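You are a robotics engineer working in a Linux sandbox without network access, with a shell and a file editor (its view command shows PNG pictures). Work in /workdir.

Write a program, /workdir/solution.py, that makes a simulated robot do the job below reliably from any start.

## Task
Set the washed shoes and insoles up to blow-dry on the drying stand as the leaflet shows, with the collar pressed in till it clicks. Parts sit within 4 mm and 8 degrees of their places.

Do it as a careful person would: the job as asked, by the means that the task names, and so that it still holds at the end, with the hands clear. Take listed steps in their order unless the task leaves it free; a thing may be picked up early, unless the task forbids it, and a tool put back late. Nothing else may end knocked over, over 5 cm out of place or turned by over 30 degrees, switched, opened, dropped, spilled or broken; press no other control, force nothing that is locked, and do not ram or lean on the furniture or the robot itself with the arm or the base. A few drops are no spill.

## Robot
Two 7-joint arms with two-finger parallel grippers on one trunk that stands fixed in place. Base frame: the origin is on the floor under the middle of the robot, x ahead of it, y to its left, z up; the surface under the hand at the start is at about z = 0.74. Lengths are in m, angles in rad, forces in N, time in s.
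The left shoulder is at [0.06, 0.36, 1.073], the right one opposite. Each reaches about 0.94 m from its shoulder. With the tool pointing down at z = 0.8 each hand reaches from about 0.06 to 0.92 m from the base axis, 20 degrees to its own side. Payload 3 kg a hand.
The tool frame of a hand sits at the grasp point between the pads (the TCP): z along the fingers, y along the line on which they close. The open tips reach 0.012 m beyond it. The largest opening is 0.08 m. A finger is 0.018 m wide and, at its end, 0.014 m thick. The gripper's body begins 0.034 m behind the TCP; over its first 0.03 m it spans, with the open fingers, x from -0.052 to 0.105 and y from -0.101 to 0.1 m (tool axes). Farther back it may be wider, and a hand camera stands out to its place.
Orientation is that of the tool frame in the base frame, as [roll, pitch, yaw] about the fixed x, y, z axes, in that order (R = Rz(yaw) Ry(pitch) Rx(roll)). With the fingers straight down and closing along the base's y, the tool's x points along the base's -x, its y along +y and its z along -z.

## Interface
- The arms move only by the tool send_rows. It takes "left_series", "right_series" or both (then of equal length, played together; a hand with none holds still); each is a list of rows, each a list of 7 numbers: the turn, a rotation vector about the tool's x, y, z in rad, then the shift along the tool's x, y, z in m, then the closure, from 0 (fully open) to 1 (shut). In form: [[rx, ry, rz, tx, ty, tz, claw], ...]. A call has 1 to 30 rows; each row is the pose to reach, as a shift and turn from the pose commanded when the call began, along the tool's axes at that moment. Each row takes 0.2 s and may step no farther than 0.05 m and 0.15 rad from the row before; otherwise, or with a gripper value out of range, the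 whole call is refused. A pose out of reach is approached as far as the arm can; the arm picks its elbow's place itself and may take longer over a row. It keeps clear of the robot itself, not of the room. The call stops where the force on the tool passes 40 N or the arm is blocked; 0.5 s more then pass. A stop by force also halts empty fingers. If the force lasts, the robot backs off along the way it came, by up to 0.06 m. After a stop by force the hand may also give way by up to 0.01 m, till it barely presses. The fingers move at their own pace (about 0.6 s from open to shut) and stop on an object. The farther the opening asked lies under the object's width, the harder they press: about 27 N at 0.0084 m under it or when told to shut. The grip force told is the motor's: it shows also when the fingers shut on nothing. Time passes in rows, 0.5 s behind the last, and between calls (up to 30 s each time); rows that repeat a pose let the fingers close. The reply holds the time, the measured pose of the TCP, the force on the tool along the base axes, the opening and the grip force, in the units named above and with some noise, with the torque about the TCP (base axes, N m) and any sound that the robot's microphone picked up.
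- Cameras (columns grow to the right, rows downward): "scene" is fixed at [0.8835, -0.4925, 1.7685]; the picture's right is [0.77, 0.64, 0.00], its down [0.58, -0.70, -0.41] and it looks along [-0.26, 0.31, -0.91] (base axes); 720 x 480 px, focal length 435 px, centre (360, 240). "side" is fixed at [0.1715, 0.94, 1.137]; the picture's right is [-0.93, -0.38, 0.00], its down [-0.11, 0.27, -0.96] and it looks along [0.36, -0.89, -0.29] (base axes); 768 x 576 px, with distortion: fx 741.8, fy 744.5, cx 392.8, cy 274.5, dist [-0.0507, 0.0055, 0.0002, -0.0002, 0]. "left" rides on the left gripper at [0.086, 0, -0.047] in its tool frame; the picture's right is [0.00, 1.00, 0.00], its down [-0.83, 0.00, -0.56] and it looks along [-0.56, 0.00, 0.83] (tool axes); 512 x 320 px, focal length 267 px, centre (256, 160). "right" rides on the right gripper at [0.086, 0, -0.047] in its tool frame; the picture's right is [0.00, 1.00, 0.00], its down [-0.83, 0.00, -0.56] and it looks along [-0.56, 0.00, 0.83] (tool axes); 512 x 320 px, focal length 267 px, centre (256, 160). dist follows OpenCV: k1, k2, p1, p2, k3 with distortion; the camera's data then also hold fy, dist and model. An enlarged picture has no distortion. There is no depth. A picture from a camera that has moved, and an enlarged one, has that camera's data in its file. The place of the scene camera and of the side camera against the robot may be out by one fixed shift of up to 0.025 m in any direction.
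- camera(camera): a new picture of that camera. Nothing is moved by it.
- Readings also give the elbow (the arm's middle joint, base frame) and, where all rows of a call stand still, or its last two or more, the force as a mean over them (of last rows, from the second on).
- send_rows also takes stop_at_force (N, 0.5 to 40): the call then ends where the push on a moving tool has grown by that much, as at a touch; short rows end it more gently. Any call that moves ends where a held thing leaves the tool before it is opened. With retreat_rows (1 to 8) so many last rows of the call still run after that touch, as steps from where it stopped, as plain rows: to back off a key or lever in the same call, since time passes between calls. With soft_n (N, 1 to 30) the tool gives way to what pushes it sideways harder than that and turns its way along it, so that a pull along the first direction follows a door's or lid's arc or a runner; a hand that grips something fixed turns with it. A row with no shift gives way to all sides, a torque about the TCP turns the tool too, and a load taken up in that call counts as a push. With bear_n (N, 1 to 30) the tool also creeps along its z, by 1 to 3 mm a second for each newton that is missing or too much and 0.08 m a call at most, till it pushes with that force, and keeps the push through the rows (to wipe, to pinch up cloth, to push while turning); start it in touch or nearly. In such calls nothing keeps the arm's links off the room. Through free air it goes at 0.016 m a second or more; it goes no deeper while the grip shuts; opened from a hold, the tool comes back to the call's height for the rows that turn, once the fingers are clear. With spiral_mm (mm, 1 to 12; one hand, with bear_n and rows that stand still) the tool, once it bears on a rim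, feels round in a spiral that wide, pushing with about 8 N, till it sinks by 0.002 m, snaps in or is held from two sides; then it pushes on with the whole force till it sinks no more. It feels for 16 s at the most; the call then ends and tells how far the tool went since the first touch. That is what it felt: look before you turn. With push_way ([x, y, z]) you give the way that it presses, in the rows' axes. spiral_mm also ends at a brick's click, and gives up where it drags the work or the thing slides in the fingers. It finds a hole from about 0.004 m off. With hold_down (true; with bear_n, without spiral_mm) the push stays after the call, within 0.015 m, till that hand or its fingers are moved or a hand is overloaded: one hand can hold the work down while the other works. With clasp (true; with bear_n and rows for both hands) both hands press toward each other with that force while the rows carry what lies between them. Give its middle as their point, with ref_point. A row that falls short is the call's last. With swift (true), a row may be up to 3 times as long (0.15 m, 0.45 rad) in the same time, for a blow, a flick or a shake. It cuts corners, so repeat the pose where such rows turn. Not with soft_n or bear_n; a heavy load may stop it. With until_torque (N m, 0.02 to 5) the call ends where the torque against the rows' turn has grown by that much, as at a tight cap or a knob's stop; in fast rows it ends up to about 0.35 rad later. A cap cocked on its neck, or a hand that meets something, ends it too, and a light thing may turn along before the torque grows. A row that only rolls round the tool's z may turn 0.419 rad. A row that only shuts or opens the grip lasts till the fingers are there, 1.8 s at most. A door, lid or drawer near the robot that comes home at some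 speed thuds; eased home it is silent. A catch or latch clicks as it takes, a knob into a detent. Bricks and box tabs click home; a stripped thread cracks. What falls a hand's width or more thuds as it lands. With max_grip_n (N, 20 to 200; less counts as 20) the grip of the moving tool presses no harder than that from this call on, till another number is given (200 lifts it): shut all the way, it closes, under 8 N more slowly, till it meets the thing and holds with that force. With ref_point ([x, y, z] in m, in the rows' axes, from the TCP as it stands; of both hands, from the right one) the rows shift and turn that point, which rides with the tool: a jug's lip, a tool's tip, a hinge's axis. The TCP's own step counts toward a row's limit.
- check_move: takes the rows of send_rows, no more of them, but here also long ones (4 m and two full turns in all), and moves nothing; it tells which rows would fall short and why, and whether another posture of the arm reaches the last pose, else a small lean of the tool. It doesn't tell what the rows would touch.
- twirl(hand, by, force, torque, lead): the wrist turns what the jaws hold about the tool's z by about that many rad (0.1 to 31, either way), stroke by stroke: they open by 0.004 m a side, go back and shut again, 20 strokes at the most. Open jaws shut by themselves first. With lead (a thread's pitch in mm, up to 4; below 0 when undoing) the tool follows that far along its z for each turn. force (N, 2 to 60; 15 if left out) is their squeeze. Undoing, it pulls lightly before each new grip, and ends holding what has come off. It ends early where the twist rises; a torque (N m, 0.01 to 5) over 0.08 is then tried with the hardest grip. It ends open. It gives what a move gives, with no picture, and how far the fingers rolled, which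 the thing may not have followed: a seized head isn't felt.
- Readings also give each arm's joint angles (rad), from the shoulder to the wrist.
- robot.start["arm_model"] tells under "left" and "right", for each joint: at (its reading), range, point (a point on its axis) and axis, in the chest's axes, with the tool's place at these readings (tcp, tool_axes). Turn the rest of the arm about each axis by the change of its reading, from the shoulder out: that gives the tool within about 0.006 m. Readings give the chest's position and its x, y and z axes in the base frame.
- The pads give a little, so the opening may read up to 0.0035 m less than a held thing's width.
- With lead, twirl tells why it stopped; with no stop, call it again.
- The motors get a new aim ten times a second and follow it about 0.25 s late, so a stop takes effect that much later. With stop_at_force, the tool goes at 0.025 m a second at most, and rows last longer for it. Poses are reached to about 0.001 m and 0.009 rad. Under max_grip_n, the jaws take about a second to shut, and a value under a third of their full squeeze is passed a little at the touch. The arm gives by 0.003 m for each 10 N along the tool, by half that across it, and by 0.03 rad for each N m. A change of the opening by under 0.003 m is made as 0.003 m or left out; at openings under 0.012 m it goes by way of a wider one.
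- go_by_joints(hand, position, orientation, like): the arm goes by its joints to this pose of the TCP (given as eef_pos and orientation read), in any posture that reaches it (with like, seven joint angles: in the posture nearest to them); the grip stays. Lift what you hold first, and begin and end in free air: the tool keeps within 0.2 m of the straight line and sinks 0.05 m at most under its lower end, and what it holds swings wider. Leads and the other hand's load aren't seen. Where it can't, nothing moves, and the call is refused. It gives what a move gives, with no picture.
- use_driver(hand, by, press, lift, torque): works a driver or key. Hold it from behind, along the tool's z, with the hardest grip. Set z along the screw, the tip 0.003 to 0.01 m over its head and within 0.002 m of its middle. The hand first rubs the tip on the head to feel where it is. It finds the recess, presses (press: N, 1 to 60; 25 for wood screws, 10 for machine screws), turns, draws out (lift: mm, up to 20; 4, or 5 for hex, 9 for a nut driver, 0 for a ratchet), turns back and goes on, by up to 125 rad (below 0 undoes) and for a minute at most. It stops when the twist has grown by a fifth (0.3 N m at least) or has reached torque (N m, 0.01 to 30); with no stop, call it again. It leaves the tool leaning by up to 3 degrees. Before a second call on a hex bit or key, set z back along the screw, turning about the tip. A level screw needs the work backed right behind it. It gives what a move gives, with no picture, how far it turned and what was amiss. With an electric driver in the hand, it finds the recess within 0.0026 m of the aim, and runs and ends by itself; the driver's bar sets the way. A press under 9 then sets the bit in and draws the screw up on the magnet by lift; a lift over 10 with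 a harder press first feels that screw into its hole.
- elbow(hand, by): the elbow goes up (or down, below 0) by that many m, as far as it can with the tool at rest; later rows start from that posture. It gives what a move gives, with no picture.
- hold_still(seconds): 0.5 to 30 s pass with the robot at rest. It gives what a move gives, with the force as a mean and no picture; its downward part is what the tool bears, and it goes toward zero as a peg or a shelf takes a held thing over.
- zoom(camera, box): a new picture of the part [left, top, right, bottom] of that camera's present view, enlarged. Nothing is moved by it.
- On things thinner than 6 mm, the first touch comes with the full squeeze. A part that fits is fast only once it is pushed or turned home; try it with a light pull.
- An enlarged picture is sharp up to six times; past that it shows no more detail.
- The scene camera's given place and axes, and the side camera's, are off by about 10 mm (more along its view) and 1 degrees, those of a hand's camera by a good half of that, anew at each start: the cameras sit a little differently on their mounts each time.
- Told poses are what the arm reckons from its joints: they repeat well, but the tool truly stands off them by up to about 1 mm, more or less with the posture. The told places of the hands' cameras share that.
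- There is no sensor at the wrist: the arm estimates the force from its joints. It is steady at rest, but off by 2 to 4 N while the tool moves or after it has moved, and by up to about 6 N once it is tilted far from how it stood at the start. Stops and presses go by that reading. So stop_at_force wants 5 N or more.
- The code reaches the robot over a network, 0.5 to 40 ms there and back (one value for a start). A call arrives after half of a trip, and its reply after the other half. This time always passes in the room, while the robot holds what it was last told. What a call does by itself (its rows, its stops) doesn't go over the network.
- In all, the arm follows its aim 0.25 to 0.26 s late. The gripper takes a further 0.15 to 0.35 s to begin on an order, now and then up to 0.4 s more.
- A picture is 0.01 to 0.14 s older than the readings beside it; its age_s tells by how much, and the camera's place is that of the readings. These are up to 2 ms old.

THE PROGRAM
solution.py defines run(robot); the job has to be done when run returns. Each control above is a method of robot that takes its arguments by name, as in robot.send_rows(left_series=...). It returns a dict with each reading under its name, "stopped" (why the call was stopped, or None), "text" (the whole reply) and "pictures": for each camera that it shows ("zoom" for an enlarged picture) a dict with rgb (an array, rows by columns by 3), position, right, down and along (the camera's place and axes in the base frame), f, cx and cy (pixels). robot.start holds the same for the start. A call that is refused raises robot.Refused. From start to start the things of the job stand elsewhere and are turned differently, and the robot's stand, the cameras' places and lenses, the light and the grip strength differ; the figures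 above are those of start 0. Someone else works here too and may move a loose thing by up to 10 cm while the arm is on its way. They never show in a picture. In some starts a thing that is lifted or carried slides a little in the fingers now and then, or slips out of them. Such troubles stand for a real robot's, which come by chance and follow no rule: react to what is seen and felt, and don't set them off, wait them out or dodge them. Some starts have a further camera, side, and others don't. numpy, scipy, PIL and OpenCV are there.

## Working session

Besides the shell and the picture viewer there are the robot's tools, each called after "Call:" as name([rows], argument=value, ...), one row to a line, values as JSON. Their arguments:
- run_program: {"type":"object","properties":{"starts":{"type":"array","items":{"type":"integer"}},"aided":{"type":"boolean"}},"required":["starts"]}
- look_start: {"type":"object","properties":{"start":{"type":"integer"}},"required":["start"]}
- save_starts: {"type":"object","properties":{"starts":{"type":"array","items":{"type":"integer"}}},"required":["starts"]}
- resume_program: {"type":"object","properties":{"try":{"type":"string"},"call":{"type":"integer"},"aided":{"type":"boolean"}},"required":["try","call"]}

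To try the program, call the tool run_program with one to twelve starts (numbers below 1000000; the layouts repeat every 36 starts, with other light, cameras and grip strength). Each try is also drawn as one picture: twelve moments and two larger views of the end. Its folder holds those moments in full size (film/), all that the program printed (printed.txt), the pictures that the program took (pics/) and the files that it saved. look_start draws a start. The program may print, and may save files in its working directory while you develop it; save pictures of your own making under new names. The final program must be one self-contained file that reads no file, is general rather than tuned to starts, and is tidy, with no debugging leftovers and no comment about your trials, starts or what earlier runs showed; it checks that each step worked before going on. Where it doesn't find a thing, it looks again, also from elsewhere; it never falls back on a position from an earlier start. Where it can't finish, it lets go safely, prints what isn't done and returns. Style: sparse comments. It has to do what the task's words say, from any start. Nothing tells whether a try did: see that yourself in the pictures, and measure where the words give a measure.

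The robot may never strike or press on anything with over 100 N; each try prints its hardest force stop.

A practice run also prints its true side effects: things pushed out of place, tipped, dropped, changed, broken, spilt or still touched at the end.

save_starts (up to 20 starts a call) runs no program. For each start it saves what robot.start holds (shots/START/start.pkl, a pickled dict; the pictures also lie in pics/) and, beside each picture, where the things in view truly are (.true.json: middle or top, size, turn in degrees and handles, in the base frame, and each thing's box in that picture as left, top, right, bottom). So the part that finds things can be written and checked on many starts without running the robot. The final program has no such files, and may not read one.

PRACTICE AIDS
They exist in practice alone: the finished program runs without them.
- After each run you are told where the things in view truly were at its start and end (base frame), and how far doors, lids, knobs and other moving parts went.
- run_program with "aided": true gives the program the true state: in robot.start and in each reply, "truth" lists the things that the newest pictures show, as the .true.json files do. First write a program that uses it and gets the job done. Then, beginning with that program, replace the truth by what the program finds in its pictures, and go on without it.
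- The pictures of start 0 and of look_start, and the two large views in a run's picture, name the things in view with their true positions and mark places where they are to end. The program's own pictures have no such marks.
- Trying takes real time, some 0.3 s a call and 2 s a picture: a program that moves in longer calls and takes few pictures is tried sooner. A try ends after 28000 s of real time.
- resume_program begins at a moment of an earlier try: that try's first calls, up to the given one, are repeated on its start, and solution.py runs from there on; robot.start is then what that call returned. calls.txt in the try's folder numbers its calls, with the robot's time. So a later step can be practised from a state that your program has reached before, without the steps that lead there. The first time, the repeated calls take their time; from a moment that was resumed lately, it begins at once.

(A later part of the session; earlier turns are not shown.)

```bash
cd /workdir; ls; wc -l src/*; cat build.sh; cat src/a_geometry.py src/b_arm.py
```

```text
bak
base.py
build.sh
exp1.py
pics
py
runs
shots
solution.py
src
start0
tmp
tools
  293 src/a_geometry.py
  191 src/b_arm.py
  147 src/c_vision.py
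  150 src/d_things.py
  210 src/e_find.py
  307 src/f_plan.py
  461 src/g_job.py
  122 src/z_dev.py
 1881 total
#!/bin/bash
cd /workdir
if [ "$1" = final ]; then cat src/[a-y]_*.py > solution.py; else cat src/[a-z]_*.py > solution.py; fi
python3 -c "import solution"
"""Sets the washed shoes and insoles up to blow-dry on the drying stand.

Lengths are in mm and heights count from the table top. Poses are 4 x 4 matrices.
"""
import contextlib
import functools
import itertools

import cv2
import numpy as np
from scipy.interpolate import CubicSpline
from scipy.spatial import ConvexHull, cKDTree
from scipy.spatial.distance import cdist
from scipy.spatial.transform import Rotation

TABLE = np.array([0, 0, 740.0])
UP = np.array([0, 0, 1.0])
DOWN = np.diag([-1.0, 1, -1, 1])


class Mishap(Exception):
    """A step did not go as planned; it may name a thing whose place is in doubt."""

    def __init__(self, text, thing=None):
        super().__init__(text)
        self.thing = thing


class Slip(Mishap):
    """A thing has left the fingers."""


class Stuck(Exception):
    """The job cannot go on."""


# ---------------------------------------------------------------- poses

def pose(rotation, position):
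    T = np.eye(4)
    T[:3, :3], T[:3, 3] = rotation, position
    return T


def shift(x=0, y=0, z=0):
    return pose(np.eye(3), (x, y, z))


def turn(x=0, y=0, z=0):
    return pose(Rotation.from_euler('xyz', (x, y, z), degrees=True).as_matrix(), 0)


def twist(six):
    return pose(Rotation.from_rotvec(six[3:]).as_matrix(), six[:3])


def untwist(T):
    return np.r_[T[:3, 3], Rotation.from_matrix(T[:3, :3]).as_rotvec()]


inv = np.linalg.inv


def apply(T, points):
    return np.asarray(points) @ T[:3, :3].T + T[:3, 3]


def length(v):
    return np.sqrt(dot(v, v))


def dot(a, b):
    return np.einsum('...i,...i', a, b)


def unit(v):
    return v / (length(v)[..., None] + 1e-12)


def wrap(angle):
    return (angle + np.pi) % (2 * np.pi) - np.pi


def heading_of(T):
    return np.degrees(np.arctan2(T[1, 0], T[0, 0]))


def apart(A, B):
    """Distance (mm) and angle (degrees) between two poses."""
    six = untwist(inv(A) @ B)
    return length(six[:3]), np.degrees(length(six[3:]))


def between(A, B, mm, degrees):
    """Poses from A (left out) straight to B, in steps no larger than those given."""
    six = untwist(inv(A) @ B)
    steps = max(1, int(np.ceil(max(np.divide(apart(A, B), (mm, degrees))))))
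    return [A @ twist(six * (k + 1) / steps) for k in range(steps)]


# ---------------------------------------------------------------- shapes

class Mesh:
    """Quads lofted through rings of points; each quad has a colour letter."""

    def __init__(self, *lofts, crease=0.5):
        vertices, quads, colours, edges = [], [], [], []
        for rings, letters in lofts:
            rings = np.asarray(rings, float)
            m, n = rings.shape[:2]
            v = sum(map(len, vertices)) + np.arange(m * n).reshape(m, n)
            w = np.roll(v, -1, 1)
            q = sum(map(len, quads)) + np.arange((m - 1) * n).reshape(m - 1, n)
            beside = np.vstack([q[0], q, q[-1]])
            vertices.append(rings.reshape(-1, 3))
            quads.append(np.stack([v[:-1], w[:-1], w[1:], v[1:]], -1).reshape(-1, 4))
            colours.append(np.broadcast_to(np.array(list(letters))[:, None], q.shape).ravel())
            edges.append(np.stack([v, w, beside[:-1], beside[1:]], -1).reshape(-1, 4))
            edges.append(np.stack([v[:-1], v[1:], np.roll(q, 1, 1), q], -1).reshape(-1, 4))
        self.vertices, quads, edges = np.vstack(vertices), np.vstack(quads), np.vstack(edges)
        self.colours = np.concatenate(colours)
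        corners = self.vertices[quads]
        across = np.cross(corners[:, 2] - corners[:, 0], corners[:, 3] - corners[:, 1])
        self.middles, self.normals = corners.mean(1), unit(across)
        self.edges = edges[length(self.vertices[edges[:, 0]] - self.vertices[edges[:, 1]]) > 1e-3]
        a, b = self.edges[:, 2:].T
        self.sharp = (a == b) | (self.colours[a] != self.colours[b])
        self.sharp |= dot(self.normals[a], self.normals[b]) < crease
        triangles = np.vstack([corners[:, :3], corners[:, [0, 2, 3]]])
        areas = length(np.cross(triangles[:, 1] - triangles[:, 0], triangles[:, 2] - triangles[:, 0])) / 2
        self.triangles = triangles[areas > 1e-4]
        self.area = areas.sum()
        low, high = self.vertices.min(0), self.vertices.max(0)
        self.centre, self.radius = (low + high) / 2, length(high - low) / 2
        self.hull = self.vertices[ConvexHull(self.vertices).vertices]

        random = np.random.default_rng(0)
        pick = random.choice(len(areas), int(self.area / 5), p=areas / self.area)
        self.spots = np.einsum('ni,nij->nj', random.dirichlet([1, 1, 1], len(pick)), triangles[pick])
        self.spot_quads = pick % len(quads)
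        ends = self.vertices[self.edges[self.sharp, :2]]
        rims = [np.linspace(a, b, int(length(b - a) / 3) + 2) for a, b in ends]
        points = np.vstack([*rims, self.spots])
        self.cloud = points[np.unique(points // 3.5, axis=0, return_index=True)[1]]

    def lowest(self, poses):
        return (poses[..., 2, :3] @ self.hull.T).min(-1) + poses[..., 2, 3]

    def marks(self, cue):
        """Spots on the outside, with their normals and colour letters; the cue colour gets more than its share."""
        pick = np.arange(480)
        pick[::7] = np.resize(np.flatnonzero(self.colours[self.spot_quads] == cue)[::-1], len(pick[::7]))
        spots, quads = self.spots[pick], self.spot_quads[pick]
        bare = [not self.hides(spot + 200 * normal, [spot - 1.1 * normal])[0]
                for spot, normal in zip(spots, self.normals[quads])]
        return spots[bare].astype(np.float32), self.normals[quads[bare]].astype(np.float32), self.colours[quads[bare]]

    def hides(self, eye, points):
        """Which of the points lie behind this mesh as seen from the eye."""
        P = self.triangles - eye
        A = np.cross(P[:, [1, 2, 0]], P[:, [2, 0, 1]])
        volume = dot(A[:, 0], P[:, 0])
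        facing = volume < -1e-5
        A = (A[facing] / volume[facing, None, None]).astype(np.float32)
        rays = (points - eye).astype(np.float32)
        a, b, c = (A[:, k] @ rays.T for k in range(3))
        return ((np.minimum(np.minimum(a, b), c) > 0) & (a + b + c > 1 + 1.2 / length(rays))).any(0)


def lathe(profile, letters, x=0, y=0, sides=24):
    a = np.arange(sides) * 2 * np.pi / sides
    ring = np.c_[np.cos(a), np.sin(a), 0 * a] * 2 / (1 + np.cos(np.pi / sides))
    return [r * ring + (x, y, z) for r, z in profile], letters


def prism(outline, heights, letters):
    outline = np.asarray(outline, float)
    middle = 0 * outline + outline.mean(0)
    rings = [(middle, heights[0]), *[(outline, z) for z in heights], (middle, heights[-1])]
    return [np.c_[ring, np.full(len(ring), z)] for ring, z in rings], letters


def block(x, y, half_x, half_y, heights, letters):
    return prism(np.array([[-1, -1], [1, -1], [1, 1], [-1, 1]]) * (half_x, half_y) + (x, y), heights, letters)


def moved(loft, T):
    return apply(T, loft[0]), loft[1]


def mirrored(half, count=32):
    """A smooth closed curve through the points of its half at y >= 0."""
    half = np.array(half, float)
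    ring = np.vstack([half, half[-2::-1] * (1, -1, 1)])
    return CubicSpline(np.linspace(0, 1, len(ring)), ring, bc_type='periodic')(np.arange(count) / count)


def slot(y, floor, clips, posts, letter):
    walls = [block(x, y + side * 5, 12, 1.65, (floor, floor + 20.2), letter) for x in clips for side in (-1, 1)]
    return walls + [block(x, y, 1.6, 6, (floor, floor + 30), letter) for x in posts]


def stand_mesh():
    a = np.arange(9) * np.pi / 8
    widths = (0, 19.1, 28, 28.8, 30.7, 36.3, 32.2, 18.6, 0)
    sole = mirrored(np.c_[0 * a, widths, 0 * a], 48)
    sole[:, 0] = 93.75 * np.cos(np.arange(48) * np.pi / 24)
    corners = np.array([(168, -70, 0), (168, 70, 0), (48, 70, 0), (48, -70, 0), (168, -70, 0)])
    box = np.roll(np.vstack([np.linspace(a, b, 6, endpoint=False) for a, b in zip(corners, corners[1:])]), -3, 0)
    well = lathe([(23, 42), (23, 18.1), (0, 18.1)], '', 132)[0]
    parts = [block(0, 0, 170, 115, (0, 12), 'w'), ([box + z * UP for z in (12, 18, 42)] + well, 'kttkk'),
             block(-164, 0, 1.5, 80.5, (12, 33), 'w')]
    parts += [block(-55.4, y, 84.9, 1.7, (12, 17), 'w') for y in (-88, 0, 88)]
    for side in (-1, 1):
        parts.append(lathe([(10.25, 42.05), (0, 42.05)], 'k', 68, side * 44))
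        parts.append(([k * sole + (-62.25, side * 44.3, 12.3) for k in (1, 0)], 'f'))
        parts += slot(side * 102.4, 12, (-15.3, -110.6), (30.9, -151.8), 'w')
    return Mesh(*parts)


def shoe_mesh():
    rings = [mirrored(np.transpose(ring)) for ring in (
        ((89.9, 83, 64.1, 34.9, 5.1, -34.9, -63.3, -82.1, -89.1),
         (0, 18.1, 27.8, 28.1, 28.6, 31, 27.1, 14.2, 0), (0, 0, 0, 0, 0, 0, 0.5, 4, 6.5)),
        ((93.6, 85.7, 65.2, 35.1, 4.6, -35.8, -64, -83.9, -92.7),
         (0, 20.4, 29.6, 30, 29.9, 34, 28.7, 13.7, 0), (7.9, 7.6, 6.6, 8.4, 8.5, 9.6, 11.1, 16, 19.2)),
        ((87.9, 81.1, 63.9, 35.5, 2.2, -34, -64.6, -84.1, -90.2),
         (0, 16.4, 24.4, 25, 25.9, 31.4, 27.5, 15.2, 0), (22.6, 22.8, 23.4, 22, 19.7, 17.7, 18, 21.6, 24.3)),
        ((88.5, 82.2, 64.3, 38.7, 11.5, -30.1, -58.7, -80, -83.4),
         (0, 16.8, 23.9, 25.1, 25.8, 28.8, 27.2, 13.2, 0), (38.6, 35.5, 36.1, 35, 37.1, 30.9, 26.2, 30.1, 26.7)),
        ((82.2, 76.1, 62.9, 39.4, 16.3, -4.8, -32, -45.8, -49.8),
         (0, 12.7, 19.9, 22.1, 23.3, 21.5, 17.7, 9.8, 0), (61.7, 63.3, 54.3, 49.9, 60.1, 51.9, 38.3, 36, 35)),
        ((79.9, 73.6, 62.3, 33.8, 16.8, -3.3, -29.9, -38.1, -41.9),
         (0, 11.5, 18.9, 18.7, 22.5, 19.6, 14.7, 8.4, 0), (66.3, 66, 58.2, 56.3, 67.1, 59, 45.4, 41.6, 41.8)))]
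    mesh = Mesh(([np.zeros((32, 3)), *rings, np.tile((10, 0, 48), (32, 1))], 'wwwgggg'), crease=-2)
    ring, x = np.arange(len(mesh.colours)) // 32, mesh.middles[:, 0]
    mesh.colours[(ring >= 3) & (x > 62)] = 'y'
    mesh.colours[(ring >= 3) & (x < -68) | (ring >= 5)] = 'k'
    return mesh


def insole_mesh():
    outline = [(-79.9, 9.2), (-69.1, 1.3), (-55, 0), (30, 0), (44.8, 3.6), (59.4, 10.9), (70.9, 22), (78.5, 33.7),
               (82.7, 43), (78.2, 54.1), (68.1, 60.5), (56, 62.5), (39.9, 60.7), (22, 55.9), (-1.7, 44.1),
               (-28, 41.1), (-52, 41.2), (-68, 38), (-80.5, 28.3), (-83, 18)]
    return Mesh(moved(prism(outline, (-1.95, 1.95), 'n'), turn(x=90)))


def joiner_mesh():
    return Mesh(lathe([(0, 0), (9, 0), (10, 1), (10, 24), (14.5, 24), (14.5, 38), (10, 38), (10, 61), (9.2, 62),
                       (7.7, 62), (0, 62)], 'wwwwwwwwwk'))


def spout_mesh():
    arc = np.linspace(0, np.pi / 2, 6)
    way = [(37.5, 26, 0, 11), *[(28.1 + 9.4 * np.cos(a), 36.6 + 9.4 * np.sin(a), a, 11) for a in arc],
           *[(-31.2 - 9.4 * np.sin(a), 36.6 + 9.4 * np.cos(a), a + np.pi / 2, 11) for a in arc],
           (-40.6, 19, np.pi, 11), (-40.6, 0, np.pi, 8.4), (-40.6, 0, np.pi, 0)]
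    tube = [apply(shift(x, 0, z) @ turn(y=-np.degrees(a)), lathe([(r, 0)], '', sides=20)[0][0]) for x, z, a, r in way]
    return Mesh(lathe([(0, 0), (14, 0), (14, 26), (0, 26)], 'w', 37.5), (tube, 'b'))


def cartridge_mesh():
    holes = [lathe([(2.35, 6.05), (0, 6.05)], 'k', 16.6 * np.cos(a), 16.6 * np.sin(a), 8)
             for a in np.arange(12) * np.pi / 6]
    return Mesh(lathe([(0, 0), (22.1, 0), (22.1, 6), (0, 6)], 'l'), block(0, 0, 9.8, 2.9, (6, 22.5), 'l'), *holes)


def collar_mesh():
    return Mesh(lathe([(16, 0), (22.4, 0), (22.4, 8), (28, 8), (28, 40), (20.3, 40), (20.3, 12), (16, 12), (16, 0)],
                      'o'))


def dryer_mesh():
    barrel = lathe([(0, 0), (20, 0), (20, 30), (20.6, 30.5), (25.6, 62), (27.8, 90), (28.2, 111.8), (26, 126),
                    (19.4, 135.5), (10, 138.1), (0, 139.3)], 'mmmwwwpppp')
    handle = lathe([(13.45, 20), (13.45, 63.5), (17.25, 63.5), (17.25, 101), (13.45, 101), (13.45, 112.7),
                    (0, 112.7)], 'pcccpp', sides=16)
    return Mesh(barrel, moved(handle, shift(z=92.35) @ turn(y=86.25)), block(43, 0, 7, 4, (108, 112), 'w'))


def rack_mesh():
    return Mesh(block(0, 0, 100, 32, (0, 10), 'd'),
                *[part for y in (-20, 20) for part in slot(y, 10, (-50.2, 45.2), (-91.4, 91.4), 'd')])


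def holder_mesh():
    return Mesh(block(0, 0, 45, 45, (0, 36), 'd'), lathe([(20.6, 36.05), (0, 36.05)], 'h'))


def leaflet_mesh():
    return Mesh(moved(block(0, 150, 210, 150, (-1, 0), 'c'), shift(0, -95.5, 2) @ turn(x=61.3)),
                moved(block(0, 134, 210, 134, (0, 1), 'c'), shift(0, 96.5, 0) @ turn(x=100.3)))


# ---------------------------------------------------------------- arms

SHOULDER = {'left': np.array([60, 360, 333.0]), 'right': np.array([60, -360, 333.0])}
CAMERA = pose(np.transpose([[0, 1, 0], [-0.8271, 0, -0.5621], [-0.5621, 0, 0.8271]]), (86, 0, -47))
WIDE = 80


def posture(side, T):
    """Joint angles with the elbow up for tool poses T, with the wrist, the elbow and the wrist's distance."""
    x, z = T[..., :3, 0], T[..., :3, 2]
    wrist = hub = T[..., :3, 3] - 207 * z
    for _ in range(6):
        line = wrist - SHOULDER[side]
        way, span = unit(line), np.clip(length(line), 200, 719.3)
        left = unit(np.cross(UP, way))
        above = np.cross(way, left)
        dip = np.arccos((span ** 2 + 392.8 ** 2 - 326.6 ** 2) / (2 * span * 392.8)) + 0.2116
        forearm = way * np.cos(dip)[..., None] - above * np.sin(dip)[..., None]
        bend = np.cross(forearm, z)
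        bent_back = (dot(bend, left) < 0) & (dot(forearm, z) > 0.88)
        hinge = bend * np.where(bent_back, -1, 1)[..., None] + 0.15 * left
        hinge = unit(hinge - z * dot(hinge, z)[..., None])
        out = np.cross(z, hinge)
        wrist = hub - 88 * out
    rise = np.arccos((span ** 2 + 326.6 ** 2 - 392.8 ** 2) / (2 * span * 326.6))
    elbow = SHOULDER[side] + 326.6 * (way * np.cos(rise)[..., None] + above * np.sin(rise)[..., None])
    sign = 1 if side == 'right' else -1
    joints = np.stack([sign * np.arctan2(way[..., 1], way[..., 0]), np.arccos(way[..., 2]) - rise - 0.2554, 0 * dip,
                       dip + rise + 0.2554, sign * np.arctan2(dot(hinge, np.cross(forearm, left)), dot(hinge, left)),
                       np.arctan2(dot(forearm, out), dot(forearm, z)),
                       wrap(sign * np.arctan2(dot(x, hinge), -dot(x, out)) + 0.785) - 0.785], -1)
    return joints, wrist, elbow, length(wrist - SHOULDER[side])


def excess(value, easy, scale):
    return (np.maximum(value - easy, 0) / scale) ** 2


def strain(side, T):
    """How awkward the tool poses are for the arm: 0 is easy, inf is out of reach."""
    joints, wrist, _, span = posture(side, T)
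    across, roll, bend, spin = joints[..., 0], abs(joints[..., 4]), joints[..., 5], abs(joints[..., 6] + 0.785)
    cost = (excess(span, 690, 14) + excess(spin, 2.1, 0.3) + excess(280, wrist[..., 0], 25) + excess(across, 0.95, 0.1)
            + 0.1 * spin + 0.5 * roll ** 2)
    fine = (span < 715) & (span > 270) & (wrist[..., 0] > 200) & (across < 1.25)
    return np.where(fine & (spin < 2.7) & (roll < 2.1) & (bend > -0.35) & (bend < 2.8), cost, np.inf)


def swing_and_yaw(T):
    axis = np.cross(-UP, T[:3, 2])
    swing = unit(axis) * np.arctan2(length(axis), -T[2, 2])
    flat = twist(np.r_[0, 0, 0, -swing]) @ T @ DOWN
    return swing, np.arctan2(flat[1, 0], flat[0, 0])


def sweep(side, A, B):
    """Poses from A to B that turn the hand the way round that its last joint allows."""
    (swing_a, yaw_a), (swing_b, yaw_b) = swing_and_yaw(A), swing_and_yaw(B)
    short = wrap(yaw_b - yaw_a)
    for by in (short, short - np.copysign(2 * np.pi, short)):
        steps = int(max(length(B[:3, 3] - A[:3, 3]) / 35, (abs(by) + length(swing_b - swing_a)) / 0.125)) + 1
        poses = np.array([twist(np.r_[A[:3, 3] + t * (B[:3, 3] - A[:3, 3]), swing_a + t * (swing_b - swing_a)])
                          @ turn(z=np.degrees(yaw_a + t * by)) @ DOWN for t in np.linspace(0, 1, steps + 1)])
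        if abs(np.diff(posture(side, poses)[0][:, 6])).max() < 1:
            break
    return list(poses[1:])


def hand_boxes(opening):
    """The hand as boxes (low and high corner) in the tool frame; the fingers come first."""
    g = opening / 2
    finger = [((-9, g, -7), (9, g + 13.5, 12)), ((-10, g + 2, -17), (10, g + 19, -7)),
              ((-10.5, g + 3, -34), (10.5, g + 26, -17))]
    other = [((a[0], -b[1], a[2]), (b[0], -a[1], b[2])) for a, b in finger]
    return np.array([*finger, *other, ((-20, -101, -55), (20, 101, -34)), ((-32, -103, -100), (32, 103, -55)),
                     ((-53, -19, -82), (-20, 19, -43)), ((20, -24, -100), (112, 24, -35)),
                     ((-55, -55, -290), (55, 55, -100))], float)


def hand_corners(opening):
    boxes = hand_boxes(opening)
    return np.vstack([boxes[:, pick, (0, 1, 2)] for pick in itertools.product((0, 1), repeat=3)])


@functools.cache
def hand_mesh(opening):
    """The hand without its wrist, in the tool frame."""
    return Mesh(*[block(*(low + high)[:2] / 2, *(high - low)[:2] / 2, (low[2], high[2]), 'w')
                  for low, high in hand_boxes(opening)[:-1]])


def hand_gap(points, opening):
    """The least distance, up to 30 mm, from the hand to points given in the tool frame."""
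    points = points[(points[:, 2] < 42) & (points[:, 2] > -320) & (abs(points[:, 1]) < 133)
                    & (abs(points[:, 0] - 28) < 114)]
    gap = 30.0
    for low, high in hand_boxes(opening):
        outside = np.maximum(low - points, points - high)
        outside = outside[outside.max(1) < gap]
        if len(outside):
            gap = min(gap, (length(np.maximum(outside, 0)) + np.minimum(outside.max(1), 0)).min())
    return gap


class Arm:
    """grip is the tool's pose in the frame of the held thing; seen is the same as the hand's camera makes it out."""

    def __init__(self, robot, side):
        self.robot, self.side, self.partner = robot, side, None
        self.mount, self.white, self.opening = np.eye(4), None, WIDE
        self.held = self.grasp = self.grip = self.seen = self.clarity = None
        self.read(robot.start)

    def read(self, reply, lost=False):
        side = self.side
        self.T = pose(Rotation.from_euler('xyz', reply[side + '_orientation']).as_matrix(),
                      1000 * np.array(reply[side + '_eef_pos']) - TABLE)
        self.gap = 1000 * reply[side + '_finger_gap']
        self.force = np.array(reply[side + '_contact_force'])
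        self.joints = np.array(reply[side + '_joint angles'])
        if self.held:
            self.held.T = self.T @ inv(self.grip)
            if lost or not self.grips(self.grasp):
                thing, self.held = self.held, None
                raise Slip(f'the {thing.kind.name} slipped out of the fingers', thing)

    def play(self, poses, **options):
        """Runs through up to 30 poses and returns the reply."""
        steps = [untwist(inv(self.T) @ T) for T in poses[:30]]
        rows = [[*map(float, six[3:]), *map(float, six[:3] / 1000), 1 - self.opening / WIDE] for six in steps]
        reply = self.robot.send_rows(**{self.side + '_series': rows}, **options)
        self.read(reply, 'left the tool' in (reply['stopped'] or ''))
        self.partner.read(reply)
        return reply

    def follow(self, poses):
        """Runs through the poses and raises Mishap if that is cut short."""
        for start in range(0, len(poses), 26):
            part = poses[start:start + 26]
            stopped = self.play(between(self.T, part[0], 45, 8) + part[1:])['stopped']
            if stopped or np.greater(apart(self.T, part[-1]), (15, 10)).any():
                raise Mishap(f'the {self.side} arm did not get there: {stopped or "out of reach"}')

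    def line(self, T, step=20):
        self.follow(between(self.T, T, step, 6))

    def settle(self, T):
        for _ in range(3):
            distance, angle = apart(self.T, T)
            if distance < 0.3 and angle < 0.2:
                break
            self.follow(between(self.T, T, 10, 3) + [T])

    def feel(self, T, force):
        """Moves slowly towards T and tells whether it met something on the way."""
        return bool(self.play(between(self.T, T, 4, 3), stop_at_force=force)['stopped'])

    def open(self, opening):
        self.opening = float(np.clip(opening, 0, WIDE))
        self.play([self.T] * 3)

    def grips(self, grasp):
        return self.gap > max(1.2, 0.7 * grasp.width - 2)

    def unwind(self):
        """Brings the elbow back up if it has drifted."""
        joints, _, elbow, _ = posture(self.side, self.T)
        if abs(self.joints[2]) > 0.9 and np.isfinite(strain(self.side, self.T)):
            try:
                self.read(self.robot.go_by_joints(
                    hand=self.side, position=((self.T[:3, 3] + TABLE) / 1000).tolist(), like=joints.tolist(),
                    orientation=Rotation.from_matrix(self.T[:3, :3]).as_euler('xyz').tolist()))
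            except self.robot.Refused:
                pass

    def picture(self, thing=None, margin=15):
        """A picture of the hand's camera, enlarged to the thing if one is given."""
        if thing is not None:
            points = apply(inv(self.T @ self.mount @ CAMERA) @ thing.T, thing.mesh.vertices)
            depth = np.maximum(points[:, 2:], 20)
            pixels = np.clip(points[:, :2] / depth * 266.7, (-256, -160), (256, 160))
            low, high = pixels.min(0), pixels.max(0)
            half = max(((high - low) / 2 + margin * 266.7 / depth.mean()) / (1.6, 1)) * np.array([1.6, 1])
            if half[1] < 130:
                half = np.maximum(half, (64, 40))
                middle = np.clip((low + high) / 2 + (256, 160), half, (512, 320) - half)
                reply = self.robot.zoom(camera=self.side, box=np.r_[middle - half, middle + half].tolist())
                return View(self, reply['pictures']['zoom'])
        return View(self, self.robot.camera(camera=self.side)['pictures'][self.side])
```

```bash
cd /workdir; cat src/c_vision.py
```

```text
# ---------------------------------------------------------------- seeing

FINGER = Mesh(([[(x * wide, y, z) for x, y in ((-1, near), (1, near), (1, far), (-1, far))]
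                for z, wide, near, far in ((-34, 11, 1, 28), (-22, 11, 1, 26), (-7, 10, -0.6, 16), (13, 10, -0.6, 15),
                                           (13, 0, 7, 7))], 'k'))
SLIDING = np.array([30, 30, 0, 0, 0, 0.5])
LOOSE = np.array([10, 10, 10, 0.2, 0.2, 0.2])


def sample(image, pixels):
    return cv2.remap(image, (pixels - 0.5).astype(np.float32), None, cv2.INTER_LINEAR, borderMode=cv2.BORDER_REPLICATE)


class View:
    def __init__(self, arm, picture):
        self.arm, self.rgb = arm, picture['rgb']
        self.tool, self.colours = arm.T, None
        self.f, self.centre = picture['f'], np.array([picture['cx'], picture['cy']])
        self.size = np.array(self.rgb.shape[1::-1])
        self.smooth = cv2.GaussianBlur(np.sqrt(self.rgb.astype(np.float32) + 6), (0, 0), 0.8)
        self.hands = [(FINGER, arm.T @ turn(z=z) @ shift(y=arm.gap / 2)) for z in (0, 180)]
        self.hands.append((hand_mesh(round(arm.partner.gap)), arm.partner.T))

    @property
    def T(self):
        return self.tool @ self.arm.mount @ CAMERA

    def project(self, points):
        """Pixels of the points, and whether each is in the picture."""
        local = apply(inv(self.T), points)
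        pixels = local[..., :2] / np.maximum(local[..., 2:], 1) * self.f + self.centre
        return pixels, (local[..., 2] > 20) & (pixels > 2).all(-1) & (pixels < self.size - 2).all(-1)

    def sees(self, points, things):
        """Which points are in the picture and hidden neither by the things nor by the hands."""
        seen = self.project(points)[1]
        eye = self.T[:3, 3]
        for mesh, T in self.hands + [(thing.mesh, thing.T) for thing in things]:
            near = seen & (length(np.cross(unit(points - eye), apply(T, mesh.centre) - eye)) < mesh.radius)
            if near.any():
                back = inv(T)
                seen[near] = ~mesh.hides(apply(back, eye), apply(back, points[near]))
        return seen

    def outline(self, thing, others):
        """Visible points on the thing's edges, and the directions across these edges in the picture."""
        mesh = thing.mesh
        facing = dot(apply(inv(thing.T), self.T[:3, 3]) - mesh.middles, mesh.normals) > 0
        a, b = facing[mesh.edges[:, 2:].T]
        ends = apply(thing.T, mesh.vertices)[mesh.edges[(a != b) | (a & mesh.sharp), :2]]
        ends = ends[(apply(inv(self.T), ends)[..., 2] > 10).all(1)]
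        if not len(ends):
            return np.zeros((0, 3)), np.zeros((0, 2))
        along = np.diff(self.project(ends)[0], axis=1)[:, 0]
        sizes = length(along) + 1e-6
        total = np.cumsum(sizes)
        marks = np.arange(0, total[-1], max(3, total[-1] / 1200))
        k = np.searchsorted(total, marks)
        points = ends[k, 1] + (ends[k, 0] - ends[k, 1]) * ((total[k] - marks) / sizes[k])[:, None]
        seen = self.sees(points, [thing, *others])
        return points[seen], unit(along[k[seen], ::-1] * (1, -1))

    def edge_offsets(self, pixels, across, reach):
        """How far the nearest edge lies across each pixel, and how distinct it is (0 to 1)."""
        steps = np.arange(-np.ceil(reach) - 2, np.ceil(reach) + 2.1, 0.5)
        profile = sample(self.smooth, pixels[:, None] + across[:, None] * steps[:, None])
        slope = length(profile[:, 2:] - profile[:, :-2])
        before, here, after, steps = slope[:, :-2], slope[:, 1:-1], slope[:, 2:], steps[2:-2]
        merit = np.sqrt(here) * (here >= after) * (here > before) * np.exp(-0.5 * (steps / (0.6 * reach)) ** 2)
        best = np.arange(len(pixels)), merit.argmax(1)
        before, here, after = before[best], here[best], after[best]
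        offsets = steps[best[1]] + 0.5 * np.clip(0.5 * (before - after) / (before - 2 * here + after - 1e-6), -1, 1)
        return offsets, np.minimum(here / 0.8, 1) * (merit[best] > 0) * (here > 0.2)

    def edge_terms(self, thing, others, reach, frame):
        """Least-squares terms that pull the model onto the edges within reach (mm), and the counts of hits and tries.

        The unknowns are the thing's twist in the frame and the turn of the camera about the fingers.
        """
        points, across = self.outline(thing, others)
        if len(points) < 8:
            return np.zeros((9, 10)), np.zeros(2)
        local = apply(inv(self.T), points)
        scale = self.f / np.median(local[:, 2])
        width = max(reach * scale, 2)
        offsets, weights = self.edge_offsets(self.project(points)[0], across, width)
        hits = ((abs(offsets) < max(1.2, 0.8 * scale)) * np.minimum(2 * weights, 1)).sum()
        gain = np.c_[across, -dot(across, local[:, :2]) / local[:, 2]] * self.f / local[:, 2:]
        gain = gain @ self.T[:3, :3].T
        rows = np.hstack([gain @ frame[:3, :3], np.cross(points - frame[:3, 3], gain) @ frame[:3, :3],
                          np.cross(gain, points - self.tool[:3, 3]) @ self.tool[:3, :3]])
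        weights = weights / (1 + (offsets / (0.4 * width)) ** 2) / (0.25 + (0.3 * scale) ** 2)
        weights *= min(0.3, 60 / len(points))
        return rows.T * weights @ np.c_[rows, offsets], np.array([hits, len(points)])


def fit(thing, views, others, reaches, spread, frame=None):
    """Moves the thing's model onto the edges in the views and returns the share of its outline that is found.

    spread tells how far it may shift and turn along the axes of frame; reaches are the search widths in mm.
    """
    frame = thing.level if frame is None else frame
    stiffness, total = (np.array(spread) + 1e-6) ** -2.0, np.zeros(6)
    for reach in reaches:
        terms, (hits, tries) = map(sum, zip(*[view.edge_terms(thing, others, reach, frame) for view in views]))
        step = np.linalg.solve(terms[:6, :6] + np.diag(stiffness), terms[:6, 9] - stiffness * total)
        total += step
        thing.T = frame @ twist(step) @ inv(frame) @ thing.T
    return hits / max(tries, 20)


def locate_fingers(arm, views):
    """Shifts the camera on its mount until the dark pads of the open hand lie where the views show them."""
    view = next(view for view in views if view.arm is arm)
    light = np.mean([view.smooth.sum(2) for view in views if view.arm is arm], 0)
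    rim = np.vstack([np.linspace((9, 49.4, 7.6), (9.1, 49.4, -3.4), 8), np.linspace((9, 43, 9.4), (9, 48, 9.4), 8)])
    outward = np.repeat([(0, 1, 0), (0, 0, 1.4)], 8, 0)
    rim, outward = (np.vstack([half, half * (1, -1, 1)]) for half in (rim, outward))
    for step, count in ((1.4, 15), (0.4, 6), (0.1, 6)):
        shifts = np.array(list(itertools.product(np.arange(-count, count + 1) * step, repeat=3)))
        contrast = 0
        for side in (1, -1):
            points = apply(view.tool, rim + side * max(step, 0.35) * outward - shifts[:, None])
            pixels = view.project(points)[0]
            contrast += side * sample(light, pixels).sum(1)
        arm.mount = shift(*shifts[contrast.argmax()]) @ arm.mount


def calibrate(arms, things, views, reaches):
    """Corrects the turn of the hands' cameras about the fingers together with the poses of the things."""
    stiffness = (np.concatenate([t.spread for t in things] + [[0.015] * 3] * len(arms)) + 1e-6) ** -2.0
    total = np.zeros(len(stiffness))
    for reach in reaches:
        normal, pull = np.diag(stiffness), -stiffness * total
        for (k, thing), view in itertools.product(enumerate(things), views):
            terms = view.edge_terms(thing, [t for t in things if t is not thing], reach, thing.level)[0]
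            unknowns = np.r_[6 * k + np.arange(6), 6 * len(things) + 3 * arms.index(view.arm) + np.arange(3)]
            normal[np.ix_(unknowns, unknowns)] += terms[:, :9] * thing.kind.trust
            pull[unknowns] += terms[:, 9] * thing.kind.trust
        steps = np.linalg.solve(normal, pull)
        total += steps
        for thing, step in zip(things, steps[:6 * len(things)].reshape(-1, 6)):
            thing.T = thing.level @ twist(step) @ inv(thing.level) @ thing.T
        for arm, step in zip(arms, steps[6 * len(things):].reshape(-1, 3)):
            arm.mount = twist(np.r_[0, 0, 0, step]) @ arm.mount
```

```bash
cd /workdir; cat src/d_things.py
```

```text
# ---------------------------------------------------------------- the things and how to hold them

class Grasp:
    """A spare grasp serves to pick up what has fallen over, but not to seat it."""

    def __init__(self, T, width, play, cost, spare=False):
        self.T, self.width, self.cost, self.spare = T, width, cost, spare
        self.opening = min(width + 2 * play, WIDE)


def grasps(point, width, play, pitches=(0,), rolls=(0,), yaws=(0,), frame=np.eye(4), cost=0, per=(15, 15)):
    """Grasps from above in the frame, closing along its y, with the camera on either side."""
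    return [Grasp(shift(*point) @ frame @ turn(z=yaw) @ turn(x=roll) @ turn(y=pitch) @ DOWN @ turn(z=flip), width, play,
                  cost + (pitch / per[0]) ** 2 + (roll / per[1]) ** 2)
            for yaw, roll, pitch, flip in itertools.product(yaws, rolls, pitches, (0, 180))]


def around(point, width, frame=np.eye(4), backs=(0,), pitches=range(0, 360, 15), yaws=(0,)):
    """Spare grasps from all round the closing line, with the pads drawn back by these amounts."""
    return [Grasp(g.T @ shift(z=-back), width, 9, 3 + back / 3, True)
            for g in grasps(point, width, 9, pitches, yaws=yaws, frame=frame) for back in backs]


class Kind:
    """cue is the colour that gives a thing away, and needs the least score of a sighting."""

    def __init__(self, name, count, mesh, cue, needs, candidates=(), spins=1, rests=(np.eye(4),), trust=1):
        self.name, self.count, self.mesh, self.cue, self.rests, self.trust = name, count, mesh, cue, rests, trust
        self.needs, self.marks, self.alike = needs, mesh.marks(cue), [np.eye(4)]
        self.round, self.candidates = spins > 4, candidates
        self.twins = np.array([turn(z=360 * k / spins) for k in range(spins)])

    @functools.cache
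    def holds(self, spare=False):
        """The grasps that leave room for the thing itself, with or without the spare ones."""
        return [g for g in self.candidates if g.spare <= spare and all(
            hand_gap(apply(inv(g.T @ shift(z=-back)), self.mesh.cloud), g.opening) > 1.2 for back in (0, 8, 20))]

    def misfit(self, A, B):
        """Distance of the middles (mm) and angle (degrees) between two poses.

        Turns that don't show are left out, and an insole's lean in its slot counts for little.
        """
        angle = min(apart(A, B @ twin)[1] for twin in self.twins)
        if self.round:
            angle = np.degrees(np.arccos(min(dot(A[:3, 2], B[:3, 2]), 1)))
        offset = apply(inv(B) @ A, self.mesh.centre) - self.mesh.centre
        return length(offset * (1, 0.4 if self is INSOLE else 1, 1)), angle

    def differ(self, A, B):
        distance, angle = self.misfit(A, B)
        return distance > 6 or angle > 12


class Thing:
    def __init__(self, kind, T):
        self.kind, self.mesh, self.T = kind, kind.mesh, T

    @property
    def middle(self):
        return apply(self.T, self.mesh.centre)

    @property
    def level(self):
        """The upright frame at the thing's origin that heads the way its x does."""
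        return shift(*self.T[:3, 3]) @ turn(z=heading_of(self.T))

    @property
    def on_edge(self):
        return self.kind is INSOLE and self.T[2, 2] > 0.95

    @property
    def spread(self):
        """How it may be off where it rests."""
        if self.on_edge:
            return np.array([30, 30, 0, 0.15, 0, 0.5])
        if self.kind is DRYER or self.T[2, 2] < 0.9999:
            return LOOSE
        return SLIDING * (1, 1, 1, 1, 1, not self.kind.round)


def span(limit, step):
    return np.arange(-limit, limit + 1, step)


STAND = Kind('stand', 1, stand_mesh(), 't', 0.9)
LEAFLET = Kind('leaflet', 1, leaflet_mesh(), 'c', 0.65, trust=0.02)
RACK = Kind('insole rack', 1, rack_mesh(), 'd', 0.65, spins=2)
HOLDER = Kind('dryer holder', 1, holder_mesh(), 'd', 0.8, spins=4)
SHOE = Kind('shoe', 2, shoe_mesh(), 'g', 0.8,
            grasps((14, 0, 40), 51.5, 10, span(30, 15), span(10, 10), per=(15, 6))
            + around((-35, 0, 16), 66) + around((-50, 0, 18), 36, turn(x=90)), trust=0.2)
INSOLE = Kind('insole', 2, insole_mesh(), 'n', 0.7,
              [g for x, z in ((30, 48), (10, 39), (-15, 34), (-35, 33))
               for g in grasps((x, 0, z), 4, 8, span(30, 15), cost=(x / 20) ** 2)]
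              + [g for x in (-45, -30) for g in around((x, 0, 20.6), 41.2, turn(x=90), (6, 11.3), (0, 180))]
              + around((-15, 0, 20), 4, backs=(12,), pitches=range(45, 316, 15)) + around((62, 0, 42), 4))
JOINER = Kind('joiner', 2, joiner_mesh(), 'k', 0.95,
              grasps((0, 0, 53), 20, 9, span(45, 15), per=(10, 10))
              + [g for z, width in ((53, 20), (31, 29), (9, 20))
                 for g in around((0, 0, z), width, backs=(0, 6), pitches=range(30, 181, 15))], spins=24)
SPOUT = Kind('spout', 2, spout_mesh(), 'b', 0.85,
             grasps((17, 0, 47), 22, 9, span(30, 15), span(30, 10), per=(10, 10))
             + around((37.5, 0, 12), 28, turn(z=90), (0, 6)) + around((-40.6, 0, 18), 22, turn(z=90), (0, 6))
             + around((-20, 0, 46), 22, turn(x=90), (0, 6)) + around((-20, 0, 46), 22))
CARTRIDGE = Kind('cartridge', 1, cartridge_mesh(), 'l', 0.95,
                 grasps((0, 0, 22), 5.8, 8, span(20, 10), per=(10, 10))
                 + around((0, 0, 3), 44.2, backs=(0, 8), pitches=range(0, 360, 20), yaws=range(0, 180, 20)), spins=2)
COLLAR = Kind('collar', 1, collar_mesh(), 'o', 0.95,
              grasps((0, 0, 30), 56, 9, span(45, 15), per=(10, 10))
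              + around((0, 0, 24), 56, backs=(0, 8), pitches=range(45, 181, 15)), spins=24)
DRYER = Kind('dryer', 1, dryer_mesh(), 'p', 0.9,
             grasps((0, 0, 112), 56.4, 10, span(45, 15), span(30, 15), yaws=(-20, 0, 20))
             + [g for side in (-1, 1) for rise in (0, -15, -30, -45) for yaw in span(20, 10)
                for g in grasps((0, 0, 65), 51.5, 9, (side * (90 - rise),), frame=turn(z=90 + yaw), per=(90, 90),
                                cost=(yaw / 12) ** 2 + (rise / 20) ** 2)]
             + around((0, 0, 15), 40, backs=(0, 6), pitches=range(60, 181, 20), yaws=range(0, 360, 30)),
             rests=(shift(z=19.5) @ turn(84.9, 6.1), shift(z=19.5) @ turn(-84.9, 6.1)))
CARTRIDGE.alike = [turn(z=yaw) for yaw in range(0, 180, 30)]
LEAFLET.alike = [shift(x, y) for x in span(20, 20) for y in span(16, 16)]
RACK.alike = [shift(y=y) @ turn(z=yaw) for y in (-4, 0, 4) for yaw in (-3, 0, 3)]
KINDS = (LEAFLET, STAND, HOLDER, RACK, SHOE, INSOLE, SPOUT, CARTRIDGE, COLLAR, DRYER, JOINER)


class Seat:
    """A place for a kind of thing on a base.

    depth is how far the thing sinks in, push how hard it is pressed home and sag how it settles when let go.
    """

    def __init__(self, kind, x, y, z, depth=0, push=0, leeway=(3.4, 7), sag=np.eye(4)):
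        self.kind, self.local, self.depth, self.push, self.sag = kind, shift(x, y, z), depth, push, sag
        self.leeway = np.array(leeway)


DROOP = shift(37.5, 0, -8.6) @ turn(y=-4) @ shift(-37.5, 0, 8.6)
STEPS = [[Seat(SHOE, -60, y, 12, leeway=(2.3, 2.5)) for y in (-44, 44)],
         [Seat(INSOLE, -60.3, y, 12, 20, leeway=(3, 10)) for y in (-102.4, 102.4)],
         [Seat(JOINER, 68, y, 18, 24, 10) for y in (-44, 44)],
         [Seat(SPOUT, 30.5, y, 56, 24, 10, (1.9, 4), DROOP) for y in (-44, 44)],
         [Seat(CARTRIDGE, 132, 0, 18, 24, 6, (3, 5))],
         [Seat(COLLAR, 132, 0, 34, 8, 25)],
         [Seat(DRYER, 132, 0, 46, 28, 8, (3, 5))]]
SEATS = [seat for seats in STEPS for seat in seats]
IN_HOLDER = Seat(DRYER, 0, 0, 7, 29)
IN_COLLAR = Seat(DRYER, 132, 0, 46, 28)
IN_RACK = [Seat(INSOLE, -3, y, 10, 20) for y in (-20, 20)]
SPINS = np.array([turn(z=yaw) for yaw in range(0, 360, 15)])
```

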